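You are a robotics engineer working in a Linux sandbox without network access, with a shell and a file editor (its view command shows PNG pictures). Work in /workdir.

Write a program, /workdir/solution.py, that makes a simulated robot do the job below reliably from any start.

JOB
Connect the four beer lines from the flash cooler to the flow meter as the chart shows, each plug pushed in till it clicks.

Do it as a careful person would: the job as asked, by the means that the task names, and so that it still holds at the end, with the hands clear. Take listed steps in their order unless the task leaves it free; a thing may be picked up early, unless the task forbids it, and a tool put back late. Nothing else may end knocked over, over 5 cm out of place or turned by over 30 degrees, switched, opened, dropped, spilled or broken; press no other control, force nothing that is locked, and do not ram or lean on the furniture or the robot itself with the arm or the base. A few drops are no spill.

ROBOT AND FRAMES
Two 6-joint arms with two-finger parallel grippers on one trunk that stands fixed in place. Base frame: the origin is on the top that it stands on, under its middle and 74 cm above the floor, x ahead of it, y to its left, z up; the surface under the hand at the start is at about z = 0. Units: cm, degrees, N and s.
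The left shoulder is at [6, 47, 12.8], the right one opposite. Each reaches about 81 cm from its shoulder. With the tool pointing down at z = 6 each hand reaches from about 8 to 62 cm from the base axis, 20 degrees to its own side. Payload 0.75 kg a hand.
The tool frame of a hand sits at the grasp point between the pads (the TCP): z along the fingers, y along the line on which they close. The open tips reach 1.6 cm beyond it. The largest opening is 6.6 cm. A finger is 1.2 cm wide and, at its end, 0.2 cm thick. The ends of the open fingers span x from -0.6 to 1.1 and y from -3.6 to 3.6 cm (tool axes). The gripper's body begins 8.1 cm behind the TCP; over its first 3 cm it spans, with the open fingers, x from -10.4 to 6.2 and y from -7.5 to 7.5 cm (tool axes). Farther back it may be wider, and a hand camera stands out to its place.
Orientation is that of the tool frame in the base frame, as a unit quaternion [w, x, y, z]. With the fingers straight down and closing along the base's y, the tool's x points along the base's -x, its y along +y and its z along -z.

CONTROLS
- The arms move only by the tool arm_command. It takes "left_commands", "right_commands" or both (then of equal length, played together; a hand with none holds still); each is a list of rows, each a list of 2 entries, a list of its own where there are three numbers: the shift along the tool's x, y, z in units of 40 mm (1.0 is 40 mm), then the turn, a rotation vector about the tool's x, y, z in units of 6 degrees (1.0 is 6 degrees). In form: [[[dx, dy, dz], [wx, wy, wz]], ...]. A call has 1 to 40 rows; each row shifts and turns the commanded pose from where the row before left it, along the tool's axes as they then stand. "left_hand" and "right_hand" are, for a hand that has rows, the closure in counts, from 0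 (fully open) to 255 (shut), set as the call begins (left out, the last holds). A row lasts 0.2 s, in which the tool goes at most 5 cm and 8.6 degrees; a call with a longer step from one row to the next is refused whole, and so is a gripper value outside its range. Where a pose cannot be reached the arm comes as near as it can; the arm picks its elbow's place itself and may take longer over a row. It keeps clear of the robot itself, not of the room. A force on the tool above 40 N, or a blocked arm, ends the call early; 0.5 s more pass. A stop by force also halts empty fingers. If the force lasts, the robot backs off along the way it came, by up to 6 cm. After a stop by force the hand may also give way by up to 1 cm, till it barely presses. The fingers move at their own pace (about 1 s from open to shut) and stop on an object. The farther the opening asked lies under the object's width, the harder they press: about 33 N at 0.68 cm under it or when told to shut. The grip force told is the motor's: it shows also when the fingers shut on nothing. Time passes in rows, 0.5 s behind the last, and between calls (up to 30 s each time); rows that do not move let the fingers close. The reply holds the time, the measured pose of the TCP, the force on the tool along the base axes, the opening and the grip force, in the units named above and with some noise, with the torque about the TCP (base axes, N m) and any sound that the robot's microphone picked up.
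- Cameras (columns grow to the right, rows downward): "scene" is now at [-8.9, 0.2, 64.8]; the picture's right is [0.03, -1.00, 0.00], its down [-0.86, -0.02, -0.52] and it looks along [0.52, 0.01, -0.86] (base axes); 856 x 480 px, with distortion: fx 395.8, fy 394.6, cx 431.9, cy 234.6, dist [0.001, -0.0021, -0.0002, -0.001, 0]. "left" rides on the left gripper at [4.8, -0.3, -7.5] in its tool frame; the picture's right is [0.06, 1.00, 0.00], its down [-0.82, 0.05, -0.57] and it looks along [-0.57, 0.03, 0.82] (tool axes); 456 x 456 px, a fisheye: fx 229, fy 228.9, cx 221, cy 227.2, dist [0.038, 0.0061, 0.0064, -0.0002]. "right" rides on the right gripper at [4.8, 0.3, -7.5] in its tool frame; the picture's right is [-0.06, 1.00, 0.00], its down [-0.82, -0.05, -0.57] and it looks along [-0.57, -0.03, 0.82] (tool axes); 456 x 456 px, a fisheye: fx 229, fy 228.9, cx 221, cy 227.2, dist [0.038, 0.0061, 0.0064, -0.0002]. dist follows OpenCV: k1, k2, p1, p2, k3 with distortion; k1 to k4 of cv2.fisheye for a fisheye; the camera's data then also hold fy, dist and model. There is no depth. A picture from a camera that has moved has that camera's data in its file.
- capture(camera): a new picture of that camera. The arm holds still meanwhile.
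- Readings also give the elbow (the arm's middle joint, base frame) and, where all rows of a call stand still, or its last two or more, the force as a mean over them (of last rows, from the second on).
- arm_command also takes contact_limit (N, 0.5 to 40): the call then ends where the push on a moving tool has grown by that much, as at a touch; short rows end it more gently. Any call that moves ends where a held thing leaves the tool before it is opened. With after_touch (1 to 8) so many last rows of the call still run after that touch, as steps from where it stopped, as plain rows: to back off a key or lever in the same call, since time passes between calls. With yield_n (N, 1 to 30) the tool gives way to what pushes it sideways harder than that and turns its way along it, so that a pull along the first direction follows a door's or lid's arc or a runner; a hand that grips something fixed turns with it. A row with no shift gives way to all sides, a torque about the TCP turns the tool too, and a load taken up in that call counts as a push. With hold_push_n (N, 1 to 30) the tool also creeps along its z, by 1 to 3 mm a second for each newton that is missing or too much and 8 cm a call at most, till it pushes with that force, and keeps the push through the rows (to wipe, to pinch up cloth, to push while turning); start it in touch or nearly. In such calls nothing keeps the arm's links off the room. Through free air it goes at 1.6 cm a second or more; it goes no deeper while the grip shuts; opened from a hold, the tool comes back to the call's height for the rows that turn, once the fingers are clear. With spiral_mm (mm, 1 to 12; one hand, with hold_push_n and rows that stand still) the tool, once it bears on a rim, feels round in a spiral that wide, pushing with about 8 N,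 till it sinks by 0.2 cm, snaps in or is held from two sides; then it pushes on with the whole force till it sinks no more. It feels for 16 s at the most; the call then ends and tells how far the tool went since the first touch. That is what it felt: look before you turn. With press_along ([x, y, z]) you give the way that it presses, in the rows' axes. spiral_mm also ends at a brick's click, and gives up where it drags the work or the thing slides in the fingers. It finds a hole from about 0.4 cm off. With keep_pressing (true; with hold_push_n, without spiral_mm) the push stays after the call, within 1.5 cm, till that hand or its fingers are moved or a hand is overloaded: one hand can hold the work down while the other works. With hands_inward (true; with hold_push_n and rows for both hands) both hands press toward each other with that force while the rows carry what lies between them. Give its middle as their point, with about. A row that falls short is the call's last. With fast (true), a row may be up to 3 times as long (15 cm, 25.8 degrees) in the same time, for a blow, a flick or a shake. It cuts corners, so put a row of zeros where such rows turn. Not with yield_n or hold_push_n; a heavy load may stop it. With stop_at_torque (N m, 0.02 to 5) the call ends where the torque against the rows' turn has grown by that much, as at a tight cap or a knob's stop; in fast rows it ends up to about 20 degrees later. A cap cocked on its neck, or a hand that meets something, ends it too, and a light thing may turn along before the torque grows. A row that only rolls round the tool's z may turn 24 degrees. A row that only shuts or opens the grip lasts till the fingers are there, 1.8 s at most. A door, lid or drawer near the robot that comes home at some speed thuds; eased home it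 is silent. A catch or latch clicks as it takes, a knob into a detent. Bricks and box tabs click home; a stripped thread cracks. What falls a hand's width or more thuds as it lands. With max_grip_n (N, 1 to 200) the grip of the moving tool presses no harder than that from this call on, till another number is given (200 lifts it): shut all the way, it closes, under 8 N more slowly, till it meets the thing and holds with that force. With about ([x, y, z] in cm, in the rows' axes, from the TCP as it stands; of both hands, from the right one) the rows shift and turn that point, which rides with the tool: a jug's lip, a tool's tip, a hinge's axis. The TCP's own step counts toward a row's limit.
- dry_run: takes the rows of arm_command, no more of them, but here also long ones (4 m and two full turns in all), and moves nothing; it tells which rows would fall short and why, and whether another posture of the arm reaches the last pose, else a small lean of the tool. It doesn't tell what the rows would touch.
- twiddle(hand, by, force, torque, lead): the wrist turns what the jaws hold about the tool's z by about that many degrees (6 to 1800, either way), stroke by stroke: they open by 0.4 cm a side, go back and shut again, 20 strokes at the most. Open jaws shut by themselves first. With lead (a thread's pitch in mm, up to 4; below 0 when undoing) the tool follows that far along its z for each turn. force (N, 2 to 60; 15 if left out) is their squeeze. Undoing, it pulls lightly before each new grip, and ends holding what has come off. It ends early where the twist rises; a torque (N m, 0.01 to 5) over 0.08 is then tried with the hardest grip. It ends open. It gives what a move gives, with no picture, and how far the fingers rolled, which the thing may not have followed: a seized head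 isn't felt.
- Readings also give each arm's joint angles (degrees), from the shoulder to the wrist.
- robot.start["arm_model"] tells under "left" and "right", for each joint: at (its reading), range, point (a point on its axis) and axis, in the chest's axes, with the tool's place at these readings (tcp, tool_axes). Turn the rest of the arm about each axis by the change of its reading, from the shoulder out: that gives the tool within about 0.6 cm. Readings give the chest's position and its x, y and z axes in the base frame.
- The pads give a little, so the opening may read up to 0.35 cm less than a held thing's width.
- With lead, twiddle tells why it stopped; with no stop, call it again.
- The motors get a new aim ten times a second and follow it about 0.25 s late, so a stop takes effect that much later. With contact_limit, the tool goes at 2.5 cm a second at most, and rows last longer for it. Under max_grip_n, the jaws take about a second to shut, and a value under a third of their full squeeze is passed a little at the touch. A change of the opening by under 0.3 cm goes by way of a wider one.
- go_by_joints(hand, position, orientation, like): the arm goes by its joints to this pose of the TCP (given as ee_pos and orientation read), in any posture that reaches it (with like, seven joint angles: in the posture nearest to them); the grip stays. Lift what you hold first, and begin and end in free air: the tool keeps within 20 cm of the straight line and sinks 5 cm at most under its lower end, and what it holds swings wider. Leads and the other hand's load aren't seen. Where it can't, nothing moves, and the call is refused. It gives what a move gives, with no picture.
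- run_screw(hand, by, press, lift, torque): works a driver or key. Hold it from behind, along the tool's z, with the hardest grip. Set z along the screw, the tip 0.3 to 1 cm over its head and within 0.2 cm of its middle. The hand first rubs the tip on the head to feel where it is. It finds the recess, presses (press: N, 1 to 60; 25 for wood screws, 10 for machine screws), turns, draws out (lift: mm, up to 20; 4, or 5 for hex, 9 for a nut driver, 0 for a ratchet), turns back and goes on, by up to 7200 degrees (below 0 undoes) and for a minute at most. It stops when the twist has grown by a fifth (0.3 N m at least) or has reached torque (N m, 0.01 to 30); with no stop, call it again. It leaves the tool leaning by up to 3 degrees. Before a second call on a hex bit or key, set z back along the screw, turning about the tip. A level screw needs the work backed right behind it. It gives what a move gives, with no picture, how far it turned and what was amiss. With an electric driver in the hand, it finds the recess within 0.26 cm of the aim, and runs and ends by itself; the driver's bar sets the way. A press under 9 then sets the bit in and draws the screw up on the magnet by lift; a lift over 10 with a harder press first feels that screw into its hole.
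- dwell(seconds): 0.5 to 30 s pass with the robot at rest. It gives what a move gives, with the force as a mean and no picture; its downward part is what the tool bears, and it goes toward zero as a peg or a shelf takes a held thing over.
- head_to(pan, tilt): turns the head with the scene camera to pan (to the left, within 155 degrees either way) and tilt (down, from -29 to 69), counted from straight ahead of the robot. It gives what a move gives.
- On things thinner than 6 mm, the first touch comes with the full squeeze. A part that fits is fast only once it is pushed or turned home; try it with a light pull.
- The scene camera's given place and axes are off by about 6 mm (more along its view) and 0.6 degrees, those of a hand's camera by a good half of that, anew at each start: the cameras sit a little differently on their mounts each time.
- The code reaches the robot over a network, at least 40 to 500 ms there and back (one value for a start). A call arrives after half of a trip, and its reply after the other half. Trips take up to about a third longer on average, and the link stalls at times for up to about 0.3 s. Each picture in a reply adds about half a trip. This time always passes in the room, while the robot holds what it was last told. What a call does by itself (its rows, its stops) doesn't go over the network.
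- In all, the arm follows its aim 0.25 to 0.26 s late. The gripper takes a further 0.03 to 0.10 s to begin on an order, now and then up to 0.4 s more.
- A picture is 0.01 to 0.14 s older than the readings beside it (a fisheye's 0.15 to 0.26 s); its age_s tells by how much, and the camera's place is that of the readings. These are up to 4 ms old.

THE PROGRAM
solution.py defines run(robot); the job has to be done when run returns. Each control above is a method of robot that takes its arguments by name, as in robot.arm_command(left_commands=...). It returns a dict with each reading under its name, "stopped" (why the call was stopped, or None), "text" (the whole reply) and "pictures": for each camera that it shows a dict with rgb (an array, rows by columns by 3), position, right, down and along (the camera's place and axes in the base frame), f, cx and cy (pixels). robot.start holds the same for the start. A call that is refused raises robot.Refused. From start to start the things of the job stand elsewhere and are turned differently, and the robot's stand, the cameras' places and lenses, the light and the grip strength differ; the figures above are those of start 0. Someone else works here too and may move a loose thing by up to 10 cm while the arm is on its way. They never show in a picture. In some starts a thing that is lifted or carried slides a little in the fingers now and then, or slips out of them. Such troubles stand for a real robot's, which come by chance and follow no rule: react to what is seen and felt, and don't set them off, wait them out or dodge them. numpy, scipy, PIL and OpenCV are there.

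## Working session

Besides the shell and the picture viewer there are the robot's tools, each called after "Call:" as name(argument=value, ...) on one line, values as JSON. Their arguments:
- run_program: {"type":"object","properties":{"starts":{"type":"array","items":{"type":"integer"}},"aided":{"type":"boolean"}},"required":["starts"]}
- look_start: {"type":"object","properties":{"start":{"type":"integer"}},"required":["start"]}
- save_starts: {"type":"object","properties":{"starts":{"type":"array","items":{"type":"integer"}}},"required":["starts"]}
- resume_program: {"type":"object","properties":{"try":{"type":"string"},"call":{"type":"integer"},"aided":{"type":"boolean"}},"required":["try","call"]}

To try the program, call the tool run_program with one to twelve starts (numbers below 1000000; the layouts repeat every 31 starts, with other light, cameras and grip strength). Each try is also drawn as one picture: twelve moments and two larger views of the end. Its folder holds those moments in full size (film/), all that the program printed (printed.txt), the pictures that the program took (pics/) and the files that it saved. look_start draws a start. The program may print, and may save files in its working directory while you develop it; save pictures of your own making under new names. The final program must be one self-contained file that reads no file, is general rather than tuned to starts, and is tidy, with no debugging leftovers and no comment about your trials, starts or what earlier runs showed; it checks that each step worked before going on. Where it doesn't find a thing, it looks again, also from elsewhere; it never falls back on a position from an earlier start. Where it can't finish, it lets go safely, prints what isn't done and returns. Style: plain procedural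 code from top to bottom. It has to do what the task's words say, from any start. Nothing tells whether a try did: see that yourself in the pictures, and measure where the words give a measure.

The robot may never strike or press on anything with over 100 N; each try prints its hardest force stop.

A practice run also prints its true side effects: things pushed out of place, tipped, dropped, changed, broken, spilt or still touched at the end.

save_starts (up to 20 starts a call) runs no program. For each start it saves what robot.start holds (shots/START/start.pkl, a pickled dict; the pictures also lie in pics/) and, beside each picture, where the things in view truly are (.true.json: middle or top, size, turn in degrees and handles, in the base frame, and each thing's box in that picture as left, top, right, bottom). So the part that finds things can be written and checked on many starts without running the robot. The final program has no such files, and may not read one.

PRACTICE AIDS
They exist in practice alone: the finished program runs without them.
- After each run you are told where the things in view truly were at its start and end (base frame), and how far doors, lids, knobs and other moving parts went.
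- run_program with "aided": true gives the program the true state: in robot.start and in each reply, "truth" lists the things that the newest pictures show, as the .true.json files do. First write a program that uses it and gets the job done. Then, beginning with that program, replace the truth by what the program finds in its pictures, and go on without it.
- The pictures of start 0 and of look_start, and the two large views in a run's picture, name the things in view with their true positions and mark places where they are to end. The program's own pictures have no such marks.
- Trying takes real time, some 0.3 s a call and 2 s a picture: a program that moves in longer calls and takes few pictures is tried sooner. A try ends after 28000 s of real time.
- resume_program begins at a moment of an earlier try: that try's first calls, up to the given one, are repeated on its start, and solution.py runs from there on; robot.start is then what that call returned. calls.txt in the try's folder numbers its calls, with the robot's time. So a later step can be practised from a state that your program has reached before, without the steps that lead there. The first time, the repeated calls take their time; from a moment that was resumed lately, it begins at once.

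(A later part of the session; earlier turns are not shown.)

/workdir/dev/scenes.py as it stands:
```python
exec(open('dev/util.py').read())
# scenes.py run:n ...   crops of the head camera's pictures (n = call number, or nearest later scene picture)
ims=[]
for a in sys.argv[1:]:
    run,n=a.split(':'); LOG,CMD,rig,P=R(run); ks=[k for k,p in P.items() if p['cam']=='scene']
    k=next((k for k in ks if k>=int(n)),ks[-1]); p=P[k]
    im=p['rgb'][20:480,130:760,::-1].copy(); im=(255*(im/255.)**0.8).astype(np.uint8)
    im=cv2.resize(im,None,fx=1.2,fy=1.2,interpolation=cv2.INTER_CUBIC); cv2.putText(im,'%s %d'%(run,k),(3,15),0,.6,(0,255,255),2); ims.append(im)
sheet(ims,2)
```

View /workdir/dev/a.png

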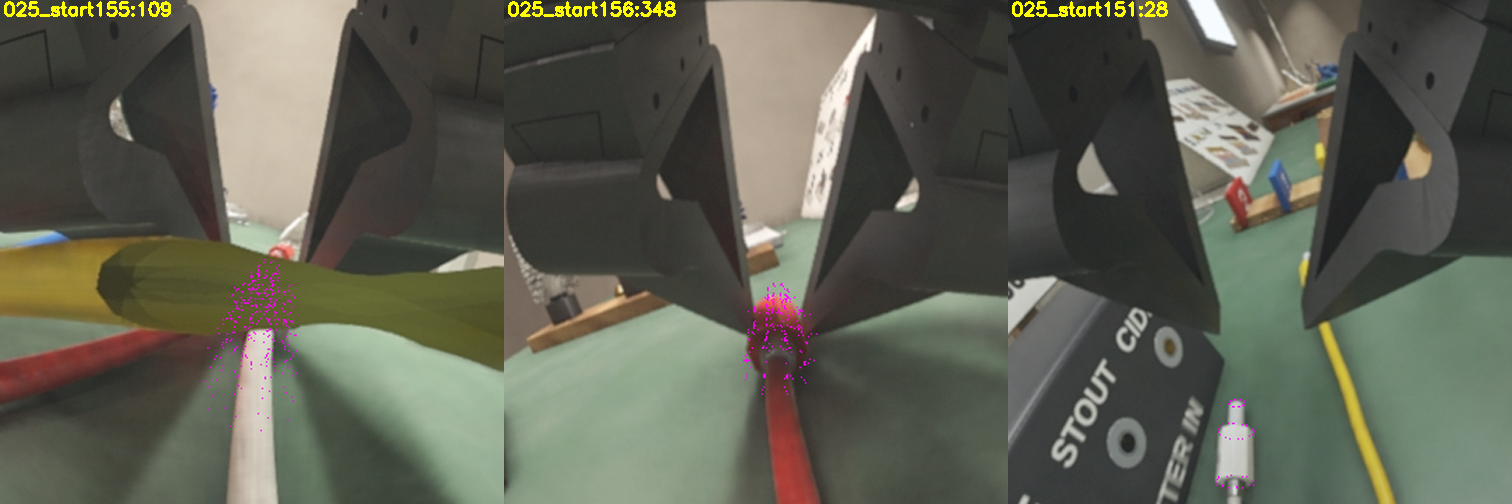

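Call:
run_program(starts=[158,159,160,161,162,163,164,165,166,167,168,169])

```text
start 158: the program ran to its end; ended at 1253 s after 448 calls; force stops 0; side effects: none; picture: runs/026_start158/film.png
truly, at the start (base frame, cm): yellow beer line middle [43.5, 16.7, 0.4]; yellow line plug middle [39.6, 45.4, 0.8], turned 1.0 degrees; yellow line plug middle [46.8, -12.2, 0.8], turned 21.0 degrees; red beer line middle [25.9, 7.3, 0.4]; red line plug middle [24.8, 36.4, 0.8], turned 11.0 degrees; red line plug middle [26.6, -21.9, 0.8], turned 13.0 degrees; blue beer line middle [41.4, 4.0, 0.4]; blue line plug middle [36.8, 32.8, 0.8], turned 7.0 degrees; blue line plug middle [48.0, -24.4, 0.8], turned 5.0 degrees; white beer line middle [46.9, 2.2, 0.6]; white line plug middle [49.1, 30.7, 0.8], turned 161.0 degrees; white line plug middle [42.0, -26.4, 0.8], turned -5.0 degrees; yellow name slat middle [31.0, -38.0, 2.9], turned -90.0 degrees; blue name slat middle [36.5, -38.0, 2.9], turned -90.0 degrees; red name slat middle [25.5, -38.0, 2.9], turned -90.0 degrees; name slat rest middle [31.0, -38.0, 0.8], turned -90.0 degrees
truly, at the end (base frame, cm): yellow beer line middle [37.2, 7.8, 2.6]; yellow line plug middle [50.6, 19.8, 5.0], turned -77.0 degrees; yellow line plug middle [50.6, 0.7, 5.0], turned 90.0 degrees; red beer line middle [38.3, 11.4, 2.6]; red line plug middle [50.6, 30.7, 5.0], turned -98.0 degrees; red line plug middle [50.6, -4.7, 5.0], turned -97.0 degrees; blue beer line middle [36.7, 3.0, 2.1]; blue line plug middle [50.6, 14.3, 5.0], turned -54.0 degrees; blue line plug middle [50.6, -10.3, 5.0], turned -84.0 degrees; white beer line middle [39.7, 4.4, 2.7]; white line plug middle [50.6, 25.2,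 5.0], turned 28.0 degrees; white line plug middle [50.6, -15.8, 5.0], turned -84.0 degrees; tall brush middle [22.8, 59.7, 9.6], turned 83.0 degrees; red name slat middle [25.5, -38.0, 2.9], turned -90.0 degrees; yellow name slat middle [31.0, -38.1, 2.9], turned -90.0 degrees; short brush middle [14.1, 60.6, 7.9], turned 83.0 degrees
DONE 8 of 8 after 448 calls

start 159: the program ran to its end; ended at 1289 s after 488 calls; force stops 0; side effects: none; picture: runs/026_start159/film.png
truly, at the start (base frame, cm): yellow beer line middle [46.0, 24.3, 0.5]; yellow line plug middle [46.4, 53.5, 0.8], turned 4.0 degrees; yellow line plug middle [47.9, -4.7, 0.8], turned -35.0 degrees; red beer line middle [30.8, 22.9, 0.4]; red line plug middle [36.8, 51.1, 0.8], turned -19.0 degrees; red line plug middle [24.5, -5.3, 0.8], turned -17.0 degrees; blue beer line middle [29.7, 12.9, 0.5]; blue line plug middle [27.0, 41.8, 0.8], turned 4.0 degrees; blue line plug middle [31.9, -16.0, 0.8], turned -38.0 degrees; white beer line middle [47.9, 10.9, 0.5]; white line plug middle [42.6, 38.0, 0.8], turned -65.0 degrees; white line plug middle [48.3, -17.5, 0.8], turned -7.0 degrees; tall brush middle [22.8, 68.5, 9.6], turned 90.0 degrees; yellow name slat middle [31.0, -28.0, 2.9], turned -90.0 degrees; red name slat middle [25.5, -28.0, 2.9], turned -90.0 degrees; blue name slat middle [36.5, -28.0, 2.9], turned -90.0 degrees
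truly, at the end (base frame, cm): yellow beer line middle [42.2, 17.0, 3.7]; yellow line plug middle [50.6, 29.8, 5.0], turned -90.0 degrees; yellow line plug middle [50.6, 10.7, 5.0], turned 140.0 degrees; red beer line middle [38.2, 22.5, 2.3]; red line plug middle [50.6, 40.7, 5.0], turned 90.0 degrees; red line plug middle [50.7, 5.2, 5.0], turned -95.0 degrees; blue beer line middle [36.4, 11.0, 2.1]; blue line plug middle [50.6, 24.2, 5.0], turned 65.0 degrees; blue line plug middle [50.6, -0.3, 5.0], turned -174.0 degrees; white beer line middle [39.7, 14.5, 2.2]; white line plug middle [50.6, 35.2, 5.0], turned 89.0 degrees; white line plug middle [50.6, -5.7, 5.0], turned -122.0 degrees; header rail middle [25.5, -55.5, 2.3], turned -90.0 degrees; red name slat middle [25.5, -28.0, 2.9], turned -90.0 degrees; tall brush middle [22.8, 68.5, 9.6], turned 90.0 degrees; yellow name slat middle [31.0, -28.0, 2.9], turned -90.0 degrees
DONE 8 of 8 after 488 calls

start 160: the program ran to its end; ended at 993 s after 395 calls; force stops 0; side effects: none; picture: runs/026_start160/film.png
truly, at the start (base frame, cm): yellow beer line middle [44.6, 25.8, 0.4]; yellow line plug middle [41.9, 54.9, 0.8], turned 19.0 degrees; yellow line plug middle [47.4, -3.2, 0.8], turned 21.0 degrees; red beer line middle [23.2, 15.1, 0.4]; red line plug middle [21.5, 44.1, 0.8], turned 2.0 degrees; red line plug middle [24.4, -14.1, 0.8], turned 25.0 degrees; blue beer line middle [37.5, 24.9, 0.4]; blue line plug middle [37.3, 54.1, 0.8], turned 11.0 degrees; blue line plug middle [37.2, -4.2, 0.8], turned 7.0 degrees; white beer line middle [45.7, 6.2, 0.6]; white line plug middle [26.4, 22.6, 0.9], turned 95.0 degrees; white line plug middle [53.4, -20.7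, 0.8], turned 144.0 degrees; header rail middle [25.5, -55.5, 2.3], turned -90.0 degrees; sign foot middle [39.0, -55.5, 1.4], turned -90.0 degrees; yellow name slat middle [31.0, -28.0, 2.9], turned -90.0 degrees; red name slat middle [25.5, -28.0, 2.9], turned -90.0 degrees
truly, at the end (base frame, cm): yellow beer line middle [36.3, 19.9, 1.9]; yellow line plug middle [50.6, 29.7, 5.0], turned 89.0 degrees; yellow line plug middle [50.6, 10.7, 5.0], turned 90.0 degrees; red beer line middle [38.1, 22.0, 2.6]; red line plug middle [50.6, 40.7, 5.1], turned -96.0 degrees; red line plug middle [50.6, 5.3, 5.0], turned 89.0 degrees; blue beer line middle [36.9, 13.9, 2.5]; blue line plug middle [50.6, 24.3, 5.0], turned -89.0 degrees; blue line plug middle [50.6, -0.2, 5.0], turned 90.0 degrees; white beer line middle [39.8, 14.3, 2.4]; white line plug middle [50.5, 35.2, 5.0], turned 98.0 degrees; white line plug middle [50.6, -5.8, 5.0], turned 91.0 degrees; red name slat middle [25.5, -28.0, 2.9], turned -90.0 degrees; header rail middle [25.5, -55.5, 2.3], turned -90.0 degrees; yellow name slat middle [31.0, -28.0, 2.9], turned -90.0 degrees; tall brush middle [22.8, 68.5, 9.6], turned 90.0 degrees
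DONE 8 of 8 after 395 calls

start 161: the program ran to its end; ended at 1024 s after 369 calls; force stops 0; side effects: none; picture: runs/026_start161/film.png
truly, at the start (base frame, cm): yellow beer line middle [36.5, 19.8, 0.4]; yellow line plug middle [32.3, 48.6, 0.8], turned 20.0 degrees; yellow line plug middle [40.2, -9.1, 0.8], turned 18.0 degrees; red beer line middle [18.6, 2.4, 0.4]; red line plug middle [20.5, 31.5, 0.8], turned 5.0 degrees; red line plug middle [16.2, -26.7, 0.8], turned 7.0 degrees; blue beer line middle [29.8, 16.7, 0.4]; blue line plug middle [26.7, 45.6, 0.8], turned 13.0 degrees; blue line plug middle [32.4, -12.4, 0.8], turned 15.0 degrees; white beer line middle [40.1, 11.1, 0.4]; white line plug middle [36.9, 40.1, 0.8], turned 14.0 degrees; white line plug middle [42.8, -17.9, 0.8], turned 15.0 degrees; yellow name slat middle [26.0, -33.0, 2.9], turned -90.0 degrees; blue name slat middle [31.5, -33.0, 2.9], turned -90.0 degrees; red name slat middle [20.5, -33.0, 2.9], turned -90.0 degrees; name slat rest middle [26.0, -33.0, 0.8], turned -90.0 degrees
truly, at the end (base frame, cm): yellow beer line middle [31.3, 13.3, 2.1]; yellow line plug middle [45.6, 24.8, 5.0], turned 85.0 degrees; yellow line plug middle [45.6, 5.7, 5.0], turned 91.0 degrees; red beer line middle [32.9, 17.6, 2.7]; red line plug middle [45.6, 35.8, 5.0], turned 97.0 degrees; red line plug middle [45.6, 0.3, 5.0], turned -95.0 degrees; blue beer line middle [31.5, 5.7, 2.3]; blue line plug middle [45.6, 19.3, 5.0], turned 112.0 degrees; blue line plug middle [45.6, -5.2, 5.0], turned -103.0 degrees; white beer line middle [34.8, 9.3, 2.1]; white line plug middle [45.5, 30.3, 5.0], turned 122.0 degrees; white line plug middle [45.6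, -10.7, 5.0], turned 92.0 degrees; tall brush middle [17.8, 63.5, 9.6], turned 90.0 degrees; yellow name slat middle [26.0, -33.0, 2.9], turned -90.0 degrees; red name slat middle [20.5, -33.0, 2.9], turned -90.0 degrees; blue name slat middle [31.5, -33.0, 2.9], turned -90.0 degrees
DONE 8 of 8 after 369 calls

start 162: the program ran to its end; ended at 2622 s after 907 calls; force stops 0; side effects: none; picture: runs/026_start162/film.png
truly, at the start (base frame, cm): yellow beer line middle [42.8, 19.3, 0.4]; yellow line plug middle [44.9, 48.3, 0.8], turned 6.0 degrees; yellow line plug middle [40.4, -9.7, 0.8], turned -3.0 degrees; red beer line middle [20.3, 13.7, 0.4]; red line plug middle [21.1, 42.8, 0.8], turned 7.0 degrees; red line plug middle [19.1, -15.5, 0.8], turned 10.0 degrees; blue beer line middle [36.6, 25.7, 0.4]; blue line plug middle [40.1, 54.6, 0.8], turned 1.0 degrees; blue line plug middle [32.6, -3.2, 0.8], turned 3.0 degrees; white beer line middle [43.9, 11.9, 0.5]; white line plug middle [41.8, 40.7, 0.8], turned -14.0 degrees; white line plug middle [46.1, -16.8, 0.8], turned 15.0 degrees; sign foot middle [34.0, -55.5, 1.4], turned -90.0 degrees; header rail middle [20.5, -55.5, 2.3], turned -90.0 degrees; yellow price slat middle [38.0, -31.5, 2.9], turned -90.0 degrees; blue name slat middle [31.5, -28.0, 2.9], turned -90.0 degrees
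truly, at the end (base frame, cm): yellow beer line middle [31.6, 21.1, 2.1]; yellow line plug middle [45.6, 29.8, 5.0], turned -29.0 degrees; yellow line plug middle [45.7, 10.8, 5.0], turned -90.0 degrees; red beer line middle [33.1, 22.0, 2.4]; red line plug middle [45.6, 40.8, 5.0], turned -86.0 degrees; red line plug middle [45.6, 5.2, 5.0], turned 161.0 degrees; blue beer line middle [32.7, 15.2, 3.1]; blue line plug middle [45.6, 24.2, 5.0], turned 90.0 degrees; blue line plug middle [45.6, -0.3, 5.0], turned 90.0 degrees; white beer line middle [35.5, 13.9, 2.1]; white line plug middle [45.6, 35.3, 5.0], turned 88.0 degrees; white line plug middle [45.6, -5.8, 5.0], turned -91.0 degrees; yellow name slat middle [26.0, -28.0, 2.9], turned -90.0 degrees; red name slat middle [20.5, -28.0, 2.9], turned -90.0 degrees; header rail middle [20.5, -55.5, 2.3], turned -90.0 degrees; blue name slat middle [31.5, -28.0, 2.9], turned -90.0 degrees
DONE 8 of 8 after 907 calls

start 163: the program ran to its end; ended at 2226 s after 755 calls; force stops 0; side effects: none; picture: runs/026_start163/film.png
truly, at the start (base frame, cm): 
truly, at the end (base frame, cm): yellow beer line middle [31.4, 13.6, 2.1]; yellow line plug middle [45.6, 24.8, 5.0], turned 81.0 degrees; yellow line plug middle [45.6, 5.8, 5.0], turned 90.0 degrees; red beer line middle [33.1, 17.2, 2.6]; red line plug middle [45.6, 35.8, 5.0], turned 64.0 degrees; red line plug middle [45.7, 0.3, 5.0], turned 98.0 degrees; blue beer line middle [33.2, 12.1, 2.8]; blue line plug middle [45.6, 19.3, 5.0], turned 88.0 degrees; blue line plug middle [45.6, -5.2, 5.0], turned 91.0 degrees; white beer line middle [34.3, 9.2, 3.1]; white line plug middle [45.5, 30.3, 5.0], turned -89.0 degrees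; white line plug middle [45.7, -10.7, 5.0], turned 91.0 degrees; tall brush middle [17.8, 63.5, 9.6], turned 90.0 degrees; yellow name slat middle [26.0, -33.0, 2.9], turned -90.0 degrees; red name slat middle [20.5, -33.0, 2.9], turned -90.0 degrees; blue name slat middle [31.5, -33.0, 2.9], turned -90.0 degrees
DONE 8 of 8 after 755 calls

start 164: the program ran to its end; ended at 999 s after 398 calls; force stops 0; side effects: none; picture: runs/026_start164/film.png
truly, at the start (base frame, cm): yellow beer line middle [36.8, 19.6, 0.4]; yellow line plug middle [37.1, 48.8, 0.8], turned 15.0 degrees; yellow line plug middle [35.9, -9.5, 0.8], turned -179.0 degrees; red beer line middle [23.3, 11.2, 0.4]; red line plug middle [19.3, 40.1, 0.8], turned 16.0 degrees; red line plug middle [26.9, -17.7, 0.8], turned 19.0 degrees; blue beer line middle [43.6, 9.0, 0.5]; blue line plug middle [44.5, 34.2, 0.8], turned -152.0 degrees; blue line plug middle [36.4, -17.3, 0.8], turned 5.0 degrees; white beer line middle [41.7, 13.4, 0.4]; white line plug middle [41.8, 42.5, 0.8], turned -4.0 degrees; white line plug middle [41.4, -15.8, 0.8], turned 8.0 degrees; yellow name slat middle [31.0, -33.0, 2.9], turned -90.0 degrees; red name slat middle [25.5, -33.0, 2.9], turned -90.0 degrees; blue name slat middle [36.5, -33.0, 2.9], turned -90.0 degrees; name slat rest middle [31.0, -33.0, 0.8], turned -90.0 degrees
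truly, at the end (base frame, cm): yellow beer line middle [36.1, 15.8, 2.3]; yellow line plug middle [50.5, 24.8, 5.0], turned -88.0 degrees; yellow line plug middle [50.6, 5.8, 5.0], turned -90.0 degrees; red beer line middle [38.0, 17.1, 3.0]; red line plug middle [50.6, 35.8, 5.0], turned 87.0 degrees; red line plug middle [50.6, 0.3, 5.0], turned -94.0 degrees; blue beer line middle [36.4, 6.2, 2.1]; blue line plug middle [50.6, 19.3, 5.0], turned -70.0 degrees; blue line plug middle [50.6, -5.2, 5.0], turned -110.0 degrees; white beer line middle [39.9, 9.5, 2.1]; white line plug middle [50.6, 30.3, 5.0], turned 90.0 degrees; white line plug middle [50.6, -10.7, 5.0], turned 100.0 degrees; tall brush middle [22.8, 63.5, 9.6], turned 90.0 degrees; red name slat middle [25.5, -33.0, 2.9], turned -90.0 degrees; yellow name slat middle [31.0, -33.0, 2.9], turned -90.0 degrees; short brush middle [14.0, 63.5, 7.9], turned 90.0 degrees
DONE 8 of 8 after 398 calls

start 165: the program ran to its end; ended at 1065 s after 423 calls; force stops 0; side effects: none; picture: runs/026_start165/film.png
truly, at the start (base frame, cm): yellow beer line middle [47.7, 3.2, 0.6]; yellow line plug middle [46.4, 32.0, 0.8], turned 8.0 degrees; yellow line plug middle [49.0, -25.7, 0.8], turned -173.0 degrees; red beer line middle [20.1, -1.3, 0.4]; red line plug middle [24.4, 27.5, 0.8], turned 0.0 degrees; red line plug middle [15.2, -30.0, 0.8], turned 3.0 degrees; blue beer line middle [33.9, 15.9, 0.4]; blue line plug middle [35.5, 45.0, 0.8], turned 4.0 degrees; blue line plug middle [31.7, -13.2, 0.8], turned 5.0 degrees; white beer line middle [48.9, 9.7, 0.4]; white line plug middle [46.7, 38.7, 0.8], turned 119.0 degrees; white line plug middle [50.6, -19.3, 0.8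], turned 19.0 degrees; yellow name slat middle [31.0, -38.0, 2.9], turned -90.0 degrees; blue name slat middle [36.5, -38.0, 2.9], turned -90.0 degrees; red name slat middle [25.5, -38.0, 2.9], turned -90.0 degrees; name slat rest middle [31.0, -38.0, 0.8], turned -90.0 degrees
truly, at the end (base frame, cm): yellow beer line middle [36.7, 9.3, 2.5]; yellow line plug middle [50.6, 19.8, 5.0], turned -91.0 degrees; yellow line plug middle [50.6, 0.8, 5.0], turned -90.0 degrees; red beer line middle [37.8, 13.0, 2.7]; red line plug middle [50.6, 30.8, 5.0], turned -42.0 degrees; red line plug middle [50.6, -4.7, 5.0], turned 88.0 degrees; blue beer line middle [36.7, -0.2, 2.4]; blue line plug middle [50.6, 14.3, 5.0], turned 45.0 degrees; blue line plug middle [50.6, -10.2, 5.0], turned 89.0 degrees; white beer line middle [39.9, 4.5, 2.1]; white line plug middle [50.6, 25.3, 5.0], turned 85.0 degrees; white line plug middle [50.7, -15.7, 5.0], turned 89.0 degrees; tall brush middle [22.9, 59.3, 9.6], turned 85.0 degrees; red name slat middle [25.5, -38.0, 2.9], turned -90.0 degrees; short brush middle [14.2, 60.3, 7.9], turned 85.0 degrees; yellow name slat middle [31.0, -38.0, 2.9], turned -90.0 degrees
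DONE 8 of 8 after 423 calls

start 166: the program ran to its end; ended at 1089 s after 415 calls; force stops 0; side effects: none; picture: runs/026_start166/film.png
truly, at the start (base frame, cm): yellow beer line middle [35.3, 12.9, 0.5]; yellow line plug middle [33.9, 41.9, 0.8], turned 7.0 degrees; yellow line plug middle [35.0, -16.3, 0.8], turned -170.0 degrees; red beer line middle [25.1, 25.6, 0.4]; red line plug middle [23.8, 54.7, 0.8], turned 11.0 degrees; red line plug middle [25.8, -3.6, 0.8], turned 14.0 degrees; blue beer line middle [36.1, 23.5, 0.4]; blue line plug middle [37.1, 51.8, 0.8], turned 10.0 degrees; blue line plug middle [31.0, -4.8, 0.8], turned 6.0 degrees; white beer line middle [46.1, 22.8, 0.4]; white line plug middle [48.6, 51.8, 0.8], turned 3.0 degrees; white line plug middle [43.0, -6.2, 0.8], turned 3.0 degrees; yellow name slat middle [31.0, -28.0, 2.9], turned -90.0 degrees; red name slat middle [25.5, -28.0, 2.9], turned -90.0 degrees; blue name slat middle [36.5, -28.0, 2.9], turned -90.0 degrees; name slat rest middle [31.0, -28.0, 0.8], turned -90.0 degrees
truly, at the end (base frame, cm): yellow beer line middle [37.7, 15.2, 2.3]; yellow line plug middle [50.6, 29.7, 5.0], turned -90.0 degrees; yellow line plug middle [50.6, 10.7, 5.0], turned -91.0 degrees; red beer line middle [38.1, 21.9, 2.7]; red line plug middle [50.6, 40.7, 5.0], turned -93.0 degrees; red line plug middle [50.6, 5.3, 5.0], turned -99.0 degrees; blue beer line middle [38.7, 11.6, 3.2]; blue line plug middle [50.6, 24.2, 5.0], turned 141.0 degrees; blue line plug middle [50.6, -0.2, 5.0], turned 89.0 degrees; white beer line middle [39.8, 14.2, 2.5]; white line plug middle [50.6, 35.2, 5.0], turned 95.0 degrees; white line plug middle [50.6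, -5.7, 5.0], turned 90.0 degrees; header rail middle [25.5, -55.5, 2.3], turned -90.0 degrees; red name slat middle [25.5, -28.0, 2.9], turned -90.0 degrees; tall brush middle [22.8, 68.5, 9.6], turned 90.0 degrees; yellow name slat middle [31.0, -28.0, 2.9], turned -90.0 degrees
DONE 8 of 8 after 415 calls

start 167: the program ran to its end; ended at 1057 s after 391 calls; force stops 0; side effects: none; picture: runs/026_start167/film.png
truly, at the start (base frame, cm): yellow beer line middle [35.7, 8.5, 0.4]; yellow line plug middle [34.2, 37.6, 0.8], turned 15.0 degrees; yellow line plug middle [36.6, -20.6, 0.8], turned 13.0 degrees; red beer line middle [24.2, 7.0, 0.4]; red line plug middle [24.1, 36.1, 0.8], turned 9.0 degrees; red line plug middle [23.9, -22.2, 0.8], turned 12.0 degrees; blue beer line middle [32.0, 6.9, 0.4]; blue line plug middle [30.4, 36.0, 0.8], turned 10.0 degrees; blue line plug middle [33.1, -22.2, 0.8], turned 12.0 degrees; white beer line middle [44.7, 11.8, 0.4]; white line plug middle [48.3, 40.7, 0.8], turned 1.0 degrees; white line plug middle [40.6, -17.1, 0.8], turned 1.0 degrees; red name slat middle [25.5, -38.0, 2.9], turned -90.0 degrees; yellow name slat middle [31.0, -38.0, 2.9], turned -90.0 degrees; blue name slat middle [36.5, -38.0, 2.9], turned -90.0 degrees; name slat rest middle [31.0, -38.0, 0.8], turned -90.0 degrees
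truly, at the end (base frame, cm): yellow beer line middle [36.3, 8.4, 2.1]; yellow line plug middle [50.6, 19.8, 5.0], turned -92.0 degrees; yellow line plug middle [50.6, 0.8, 5.0], turned -90.0 degrees; red beer line middle [38.1, 12.1, 2.8]; red line plug middle [50.6, 30.8, 5.0], turned 116.0 degrees; red line plug middle [50.6, -4.7, 5.0], turned -87.0 degrees; blue beer line middle [36.5, 0.6, 2.4]; blue line plug middle [50.6, 14.3, 5.0], turned 111.0 degrees; blue line plug middle [50.6, -10.2, 5.0], turned -82.0 degrees; white beer line middle [39.9, 4.4, 2.1]; white line plug middle [50.6, 25.3, 5.0], turned 156.0 degrees; white line plug middle [50.7, -15.7, 5.0], turned -89.0 degrees; tall brush middle [22.8, 59.7, 9.6], turned 83.0 degrees; red name slat middle [25.5, -38.0, 2.9], turned -90.0 degrees; yellow name slat middle [31.0, -38.0, 2.9], turned -90.0 degrees; short brush middle [14.1, 60.6, 7.9], turned 83.0 degrees
DONE 8 of 8 after 391 calls

start 168: the program ran to its end; ended at 1065 s after 432 calls; force stops 0; side effects: none; picture: runs/026_start168/film.png
truly, at the start (base frame, cm): yellow beer line middle [44.4, 26.6, 0.4]; yellow line plug middle [47.9, 55.2, 0.8], turned 38.0 degrees; yellow line plug middle [43.3, -2.1, 0.8], turned 0.0 degrees; red beer line middle [24.7, 14.9, 0.4]; red line plug middle [22.4, 44.0, 0.8], turned 13.0 degrees; red line plug middle [26.4, -14.2, 0.8], turned 16.0 degrees; blue beer line middle [34.6, 18.7, 0.4]; blue line plug middle [37.6, 47.6, 0.8], turned 1.0 degrees; blue line plug middle [31.1, -10.3, 0.8], turned 3.0 degrees; white beer line middle [47.8, 20.8, 0.5]; white line plug middle [41.1, 48.7, 0.8], turned -3.0 degrees; white line plug middle [44.5, -7.3,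 0.8], turned -17.0 degrees; yellow name slat middle [31.0, -28.0, 2.9], turned -90.0 degrees; red name slat middle [25.5, -28.0, 2.9], turned -90.0 degrees; blue name slat middle [36.5, -28.0, 2.9], turned -90.0 degrees; name slat rest middle [31.0, -28.0, 0.8], turned -90.0 degrees
truly, at the end (base frame, cm): yellow beer line middle [40.6, 17.7, 4.0]; yellow line plug middle [50.6, 29.8, 5.0], turned -89.0 degrees; yellow line plug middle [50.6, 10.8, 5.0], turned 91.0 degrees; red beer line middle [38.2, 21.6, 2.5]; red line plug middle [50.6, 40.8, 5.0], turned -85.0 degrees; red line plug middle [50.6, 5.3, 5.0], turned 84.0 degrees; blue beer line middle [37.1, 13.7, 2.0]; blue line plug middle [50.6, 24.3, 5.0], turned -87.0 degrees; blue line plug middle [50.6, -0.2, 5.0], turned -91.0 degrees; white beer line middle [39.8, 14.4, 2.2]; white line plug middle [50.6, 35.3, 5.0], turned 87.0 degrees; white line plug middle [50.6, -5.7, 5.0], turned -91.0 degrees; header rail middle [25.5, -55.5, 2.3], turned -90.0 degrees; red name slat middle [25.5, -28.0, 2.9], turned -90.0 degrees; yellow name slat middle [31.0, -28.0, 2.9], turned -90.0 degrees; tall brush middle [22.8, 68.5, 9.6], turned 90.0 degrees
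DONE 8 of 8 after 432 calls

start 169: the program ran to its end; ended at 1071 s after 390 calls; force stops 0; side effects: none; picture: runs/026_start169/film.png
truly, at the start (base frame, cm): yellow beer line middle [36.7, 20.7, 0.4]; yellow line plug middle [31.2, 49.3, 0.8], turned 23.0 degrees; yellow line plug middle [39.2, -8.4, 0.8], turned -180.0 degrees; red beer line middle [13.0, 5.6, 0.4]; red line plug middle [9.3, 34.5, 0.8], turned 16.0 degrees; red line plug middle [16.2, -23.4, 0.8], turned 19.0 degrees; blue beer line middle [23.3, 14.0, 0.4]; blue line plug middle [18.4, 42.7, 0.8], turned 17.0 degrees; blue line plug middle [27.8, -14.9, 0.8], turned 18.0 degrees; white beer line middle [40.1, 13.0, 0.4]; white line plug middle [38.0, 42.1, 0.8], turned 22.0 degrees; white line plug middle [40.8, -16.2, 0.8], turned 24.0 degrees; blue name slat middle [31.5, -33.0, 2.9], turned -90.0 degrees; yellow name slat middle [26.0, -33.0, 2.9], turned -90.0 degrees; red name slat middle [20.5, -33.0, 2.9], turned -90.0 degrees; name slat rest middle [26.0, -33.0, 0.8], turned -90.0 degrees
truly, at the end (base frame, cm): yellow beer line middle [31.4, 13.1, 2.1]; yellow line plug middle [45.6, 24.8, 5.0], turned -83.0 degrees; yellow line plug middle [45.6, 5.8, 5.0], turned 91.0 degrees; red beer line middle [33.1, 17.1, 2.8]; red line plug middle [45.6, 35.8, 5.0], turned -96.0 degrees; red line plug middle [45.6, 0.3, 5.0], turned 84.0 degrees; blue beer line middle [31.5, 5.5, 2.4]; blue line plug middle [45.6, 19.3, 5.0], turned -91.0 degrees; blue line plug middle [45.6, -5.2, 5.0], turned 93.0 degrees; white beer line middle [34.9, 9.0, 2.1]; white line plug middle [45.6, 30.2, 5.0], turned -53.0 degrees; white line plug middle [45.6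, -10.7, 5.0], turned 89.0 degrees; yellow name slat middle [26.0, -33.0, 2.9], turned -90.0 degrees; red name slat middle [20.5, -33.0, 2.9], turned -90.0 degrees; tall brush middle [17.8, 63.5, 9.6], turned 90.0 degrees; blue name slat middle [31.5, -33.0, 2.9], turned -90.0 degrees
DONE 8 of 8 after 390 calls
```

```bash
cd /workdir; python3 dev/sum.py 026 | grep -v -E "^[0-9]+ [a-z]{3} [cm][LR]  \([-0-9,]+\) [-0-9/]+ (shake )?in click$" | grep -v "^## 026_start16[23]" | head -90; python3 dev/sum.py 026_start162;  python3 dev/sum.py 026_start163
```

```text
## 026_start158
25 whi cR PULL (45,-3) 70/5/-20
94 blu mR  (47,-23) -80/22/20 nofit@114 enterFAIL FAILED
169 yel mL PULL (48,4) -50/25/20
## 026_start159
25 yel mR MOVE (48,-5) -90/5/20 @39the held thing left the tool; th moveFAIL@39 FAILED
43 yel mL MOVE (47,-6) -90/25/30 @57the held thing left the tool; th moveFAIL@57 FAILED
61 yel cL MOVE (46,52) 90/5/0
131 whi mR  (48,-13) -70/22/20 nofit@151 enterFAIL FAILED
333 yel mL MOVE (35,2) -80/5/10 moveFAIL@356
## 026_start160
240 whi cL MOVE (26,20) -20/25/0
## 026_start161
25 yel cL MOVE (45,48) -90/25/20
351 whi mL PULL (38,11) 10/25/0 moveFAIL@365 moveFAIL@366 FAILED
375 whi mL PULL (37,12) -170/5/20 moveFAIL@393 moveFAIL@394 FAILED
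403 whi mL PULL (39,13) 20/25/-10 moveFAIL@426 moveFAIL@427 FAILED
436 whi mL PULL (40,14) 20/25/-20 moveFAIL@459 moveFAIL@460 FAILED
469 whi mL MOVE (44,15) 20/45/-20 noaim pickFAILED w 2.58 FAILED
478  None
481 whi mL MOVE (42,37) 20/25/-30 noaim pickFAILED w 2.59 FAILED
492 whi mL MOVE (37,34) -150/5/10 noaim pickFAILED w 2.58 FAILED
501 whi mL PULL (39,13) 10/45/0 moveFAIL@521 moveFAIL@522 FAILED
531 whi mR MOVE (37,13) 10/45/20 noaim pickFAILED w 2.57 FAILED
540 whi mL PULL (36,12) -170/5/20 moveFAIL@562 moveFAIL@563 FAILED
572 whi mL PULL (41,15) 30/25/-10
601 whi mL  (31,22) 10/33/0 nofit@615 pickFAILED w 1.46 FAILED
621 whi mL  (31,22) 20/33/0 nofit@635 pickFAILED w 1.47 FAILED
641 whi mL PULL (35,21) 80/5/-10 moveFAIL@657 FAILED
666 whi mL PULL (36,26) 70/45/10 pickFAILED w 0.00 FAILED
694 whi mL  (30,22) 30/33/0 nofit@708 pickFAILED w 1.47 FAILED
714 whi mL  (30,22) 20/33/0 nofit@728 pickFAILED w 1.48 FAILED
734 whi mL MOVE (29,22) 30/25/-10
760 whi mR  (26,-4) -20/22/0 in @799the arm was blocked; the command noclick click noclick PUSH_AGAIN@827 @837the arm was blocked; the command noclick PUSH_AGAIN@840 noclick PUSH_AGAIN@852 noclick PUSH_AGAIN@865 noclick PUSH_AGAIN@878 noclick PUSH_AGAIN@890 noclick PUSH_AGAIN@904
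281 blu mR  (27,-4) -80/22/10 nofit@295 pickFAILED w 1.48 FAILED moveFAIL@298
300 blu mL  (27,-4) -80/33/0 nofit@316 pickFAILED w 1.47 FAILED
322 blu mR MOVE (27,-3) -80/5/0 moveFAIL@338 FAILED
347 whi cL MOVE (33,-11) -10/25/-20 noaim pickFAILED w 2.57 FAILED
356  None
359  None
362 whi cL  (26,-4) -90/45/0 noaim pickFAILED w 2.56 FAILED
373  None
376  None
379 whi cL MOVE (41,-11) 10/25/-20 noaim pickFAILED w 2.57 FAILED
390  None
393  None
396  None
399  None
402 blu mL PULL (23,4) -70/5/-10
470  None
473  None
476  None
479  None
482 whi cR PULL (29,5) 70/25/0
508 whi cL  (27,19) 100/45/0 pickFAILED w 1.44 FAILED
528 whi cL  (26,19) 100/45/0 pickFAILED w 1.43 FAILED
548 whi cL MOVE (27,19) 90/5/-10 pickFAILED w 1.82 FAILED
567 whi cR PULL (25,1) 70/25/0
593 whi cL  (24,11) 100/45/0 moveFAIL@610 FAILED
619 whi cL  (27,17) 80/45/0 in click noclick PUSH_AGAIN@672 @682the arm was blocked; the command noclick PUSH_AGAIN@685 noclick PUSH_AGAIN@697 @707the arm was blocked; the command noclick PUSH_AGAIN@710 noclick PUSH_AGAIN@724 noclick PUSH_AGAIN@738 @749the arm was blocked; the command noclick PUSH_AGAIN@752
## 026_start164
25 blu cL MOVE (45,34) -60/25/10
221 yel mL  (35,-9) -100/33/10 shake miss in click
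## 026_start165
25 whi mL PULL (49,8) 80/5/-20
51 whi cL MOVE (47,40) -80/25/10
## 026_start166
25 whi cL MOVE (48,50) -100/5/10
138 yel mR  (35,-16) -90/45/10 in @175the arm was blocked; the command noclick @185the arm was blocked (hand on som noclick click
## 026_start167
 moveFAIL@16
24 whi cL MOVE (48,40) -100/25/10
## 026_start168
 moveFAIL@22
24 yel cL MOVE (49,56) 90/5/0
92 whi mR MOVE (45,-8) 70/25/0
248 blu mL  (30,-9) -90/45/0 in @285the arm was blocked; the command noclick click
## 026_start169
327 red cL  (10,34) 90/45/20 nofit@341 pickFAILED w 1.54 FAILED
## 026_start162
25 yel cL MOVE (45,48) -90/25/20
51 whi cL  (41,41) 70/45/-20 in click
94 blu cL  (40,54) 80/45/-20 in click
138 yel mL  (40,-5) -60/33/10 in click
181 yel cL  (33,53) 90/45/0 in click
224 blu mL  (29,-2) -110/22/0 in click
266 red cL  (21,42) 80/45/20 in click
309 red mL  (19,-5) -90/22/0 in click
351 whi mL PULL (38,11) 10/25/0 moveFAIL@365 moveFAIL@366 FAILED
375 whi mL PULL (37,12) -170/5/20 moveFAIL@393 moveFAIL@394 FAILED
403 whi mL PULL (39,13) 20/25/-10 moveFAIL@426 moveFAIL@427 FAILED
436 whi mL PULL (40,14) 20/25/-20 moveFAIL@459 moveFAIL@460 FAILED
469 whi mL MOVE (44,15) 20/45/-20 noaim pickFAILED w 2.58 FAILED
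478  None
481 whi mL MOVE (42,37) 20/25/-30 noaim pickFAILED w 2.59 FAILED
492 whi mL MOVE (37,34) -150/5/10 noaim pickFAILED w 2.58 FAILED
501 whi mL PULL (39,13) 10/45/0 moveFAIL@521 moveFAIL@522 FAILED
531 whi mR MOVE (37,13) 10/45/20 noaim pickFAILED w 2.57 FAILED
540 whi mL PULL (36,12) -170/5/20 moveFAIL@562 moveFAIL@563 FAILED
572 whi mL PULL (41,15) 30/25/-10
601 whi mL  (31,22) 10/33/0 nofit@615 pickFAILED w 1.46 FAILED
621 whi mL  (31,22) 20/33/0 nofit@635 pickFAILED w 1.47 FAILED
641 whi mL PULL (35,21) 80/5/-10 moveFAIL@657 FAILED
666 whi mL PULL (36,26) 70/45/10 pickFAILED w 0.00 FAILED
694 whi mL  (30,22) 30/33/0 nofit@708 pickFAILED w 1.47 FAILED
714 whi mL  (30,22) 20/33/0 nofit@728 pickFAILED w 1.48 FAILED
734 whi mL MOVE (29,22) 30/25/-10
760 whi mR  (26,-4) -20/22/0 in @799the arm was blocked; the command noclick click noclick PUSH_AGAIN@827 @837the arm was blocked; the command noclick PUSH_AGAIN@840 noclick PUSH_AGAIN@852 noclick PUSH_AGAIN@865 noclick PUSH_AGAIN@878 noclick PUSH_AGAIN@890 noclick PUSH_AGAIN@904
## 026_start163
25 yel cL  (42,51) 90/45/-10 in click
69 yel mL  (36,-4) -100/22/10 in click
111 whi mR  (49,-26) -80/22/20 shake in click
154 blu cL  (36,52) 80/45/0 in click
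196 red cL  (31,44) 80/45/0 in click
239 red mL  (20,-9) -90/22/0 in click
281 blu mR  (27,-4) -80/22/10 nofit@295 pickFAILED w 1.48 FAILED moveFAIL@298
300 blu mL  (27,-4) -80/33/0 nofit@316 pickFAILED w 1.47 FAILED
322 blu mR MOVE (27,-3) -80/5/0 moveFAIL@338 FAILED
347 whi cL MOVE (33,-11) -10/25/-20 noaim pickFAILED w 2.57 FAILED
356  None
359  None
362 whi cL  (26,-4) -90/45/0 noaim pickFAILED w 2.56 FAILED
373  None
376  None
379 whi cL MOVE (41,-11) 10/25/-20 noaim pickFAILED w 2.57 FAILED
390  None
393  None
396  None
399  None
402 blu mL PULL (23,4) -70/5/-10
428 blu mL  (24,9) -70/22/0 in click
470  None
473  None
476  None
479  None
482 whi cR PULL (29,5) 70/25/0
508 whi cL  (27,19) 100/45/0 pickFAILED w 1.44 FAILED
528 whi cL  (26,19) 100/45/0 pickFAILED w 1.43 FAILED
548 whi cL MOVE (27,19) 90/5/-10 pickFAILED w 1.82 FAILED
567 whi cR PULL (25,1) 70/25/0
593 whi cL  (24,11) 100/45/0 moveFAIL@610 FAILED
619 whi cL  (27,17) 80/45/0 in click noclick PUSH_AGAIN@672 @682the arm was blocked; the command noclick PUSH_AGAIN@685 noclick PUSH_AGAIN@697 @707the arm was blocked; the command noclick PUSH_AGAIN@710 noclick PUSH_AGAIN@724 noclick PUSH_AGAIN@738 @749the arm was blocked; the command noclick PUSH_AGAIN@752
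```

```bash
cd /workdir; python3 dev/scenes.py 026_start162:24 026_start162:94 026_start162:138 026_start162:351 026_start162:469 026_start162:601; grep -h "loose_plugs white" runs/026_start162/log.txt | head -12
```

```text
  25   79 loose_plugs white meter 1.00 [ 46.32 -15.63   0.8 ] -80 white cooler 0.31 [42.72 41.97  0.8 ] 80
  51  148 loose_plugs white meter 1.00 [ 46.32 -15.33   0.8 ] -80 white cooler 0.96 [42.12 41.97  0.8 ] 70
  94  239 loose_plugs white meter 0.99 [ 45.12 -10.23   0.8 ] -70
 138  343 loose_plugs white meter 1.00 [ 45.12 -10.23   0.8 ] -70
 181  457 loose_plugs white meter 0.37 [39.12 35.97  0.8 ] -150
 224  553 loose_plugs white meter 0.39 [52.62 17.67  0.8 ] 160
 266  665 loose_plugs white meter 0.36 [44.22 14.37  0.8 ] 20
 309  757 loose_plugs white meter 0.39 [39.42 35.67  0.8 ] -150
 351  869 loose_plugs white meter 0.39 [44.52 14.37  0.8 ] 20
 375  952 loose_plugs white meter 0.39 [44.82 15.27  0.8 ] 20
 403 1042 loose_plugs white meter 0.52 [53.52 17.67  0.8 ] 140
 436 1130 loose_plugs white meter 0.44 [52.92 17.97  0.8 ] 150
```

View /workdir/dev/a.png

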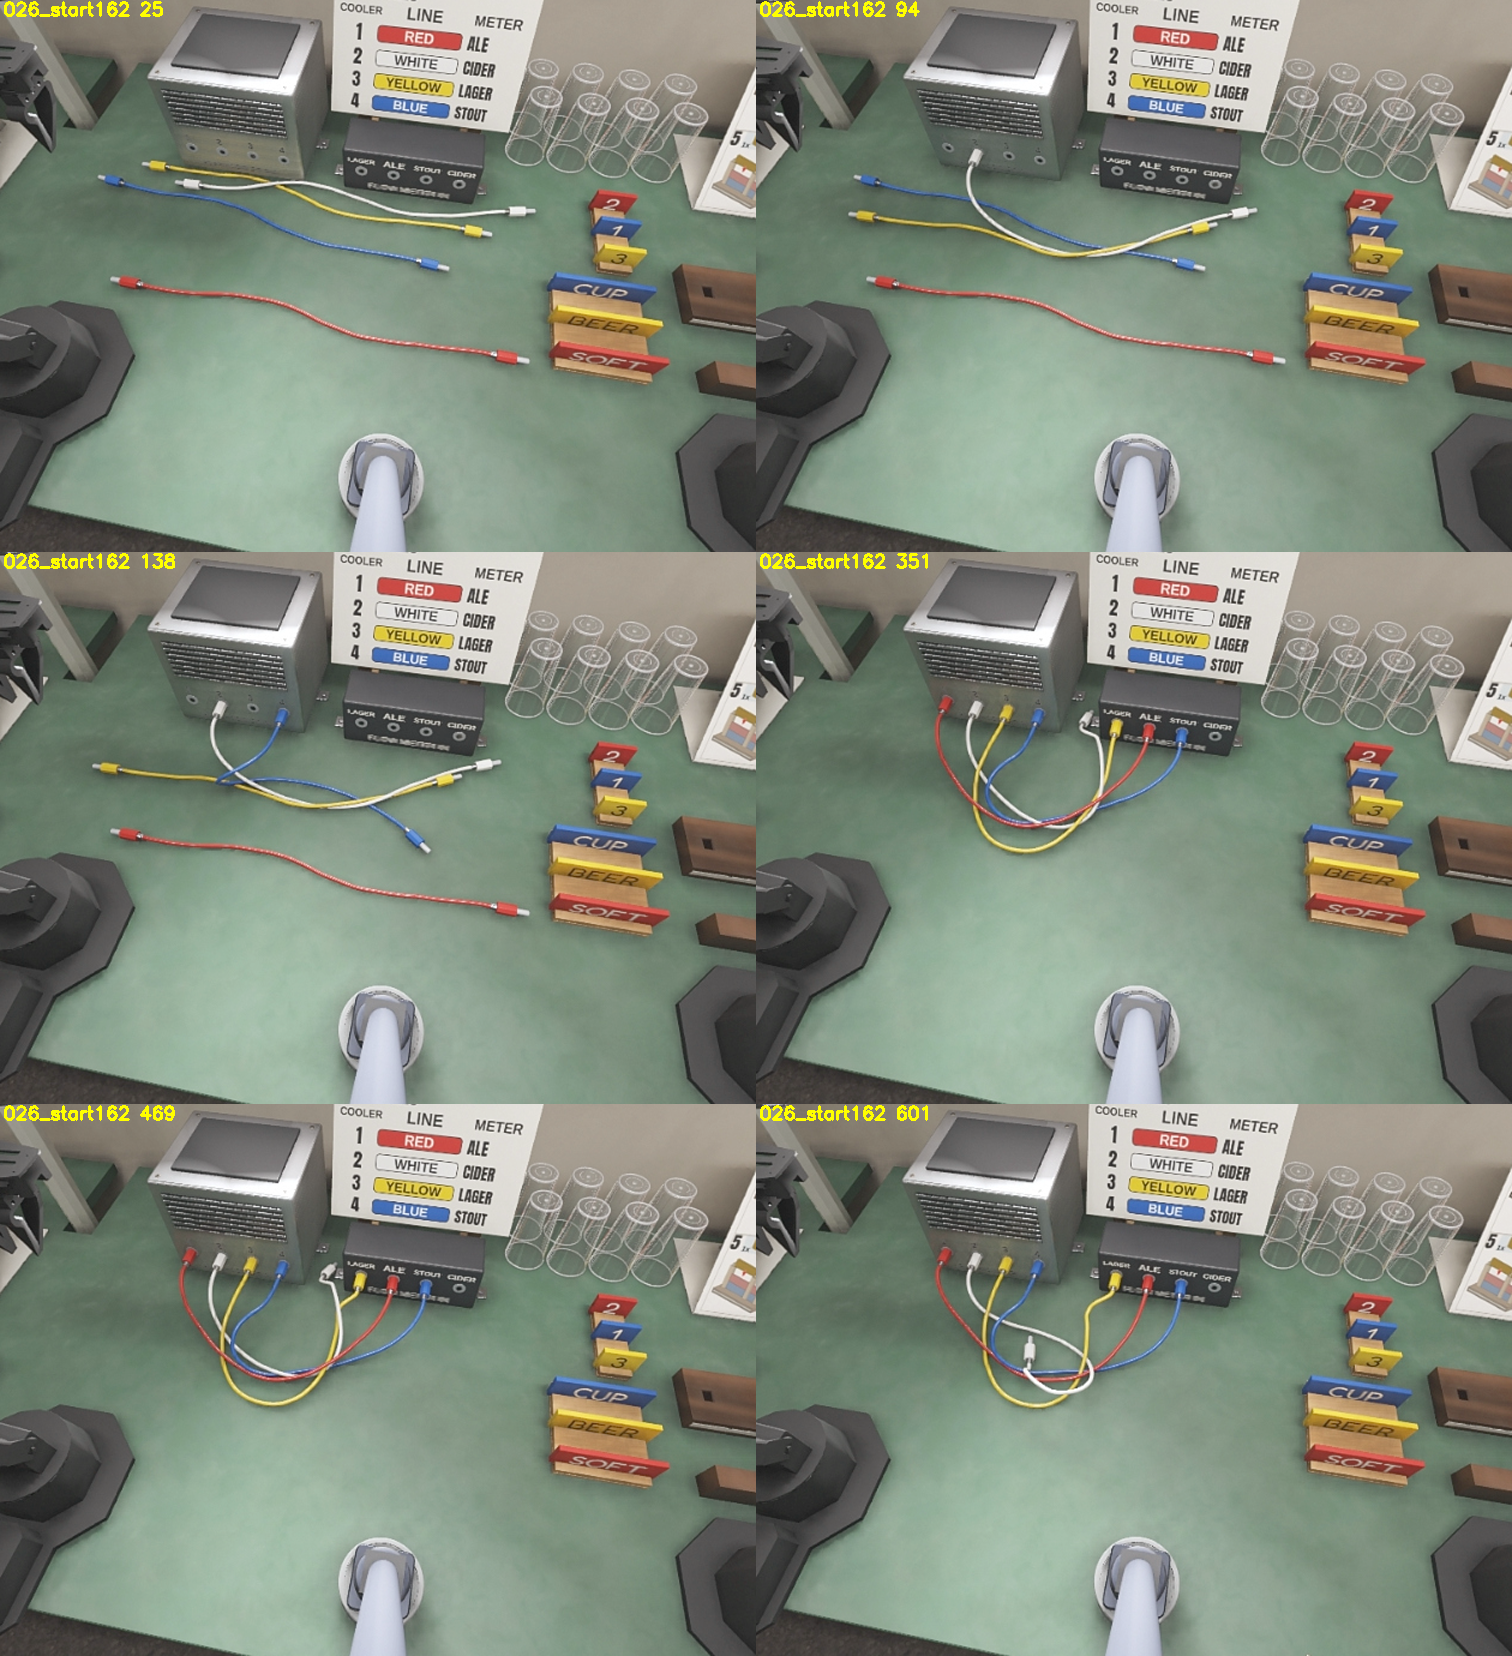

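```bash
cd /workdir; python3 dev/scenes.py 026_start163:24 026_start163:111 026_start163:154 026_start163:196 026_start163:281 026_start163:508; grep -h "loose_plugs white" runs/026_start163/log.txt | head -12
```

```text
  25   79 loose_plugs white meter 0.96 [ 47.2  -27.35   0.8 ] -80 white cooler 0.91 [39.1  28.75  0.8 ] 100
  69  186 loose_plugs white meter 0.97 [ 47.2  -27.35   0.8 ] -80
 111  294 loose_plugs white meter 0.97 [ 47.5  -27.35   0.8 ] -80
 154  415 loose_plugs white cooler 0.36 [25.6  -1.25  0.8 ] -100
 196  522 loose_plugs white cooler 0.35 [ 34.3  -11.45   0.8 ] -20
 239  611 loose_plugs white cooler 0.34 [26.5  -4.25  0.8 ] -100
 281  725 loose_plugs white cooler 0.33 [ 32.2  -10.85   0.8 ] -30
 300  791 loose_plugs white cooler 0.32 [ 34.9  -11.75   0.8 ] 170
 322  865 loose_plugs white cooler 0.34 [ 35.2  -11.45   0.8 ] 170
 347  947 loose_plugs white cooler 0.32 [ 31.3  -12.35   0.8 ] 170
 362 1010 loose_plugs white cooler 0.30 [24.1  -5.45  0.8 ] -90
 379 1067 loose_plugs white cooler 0.30 [ 39.4  -11.75   0.8 ] 10
```

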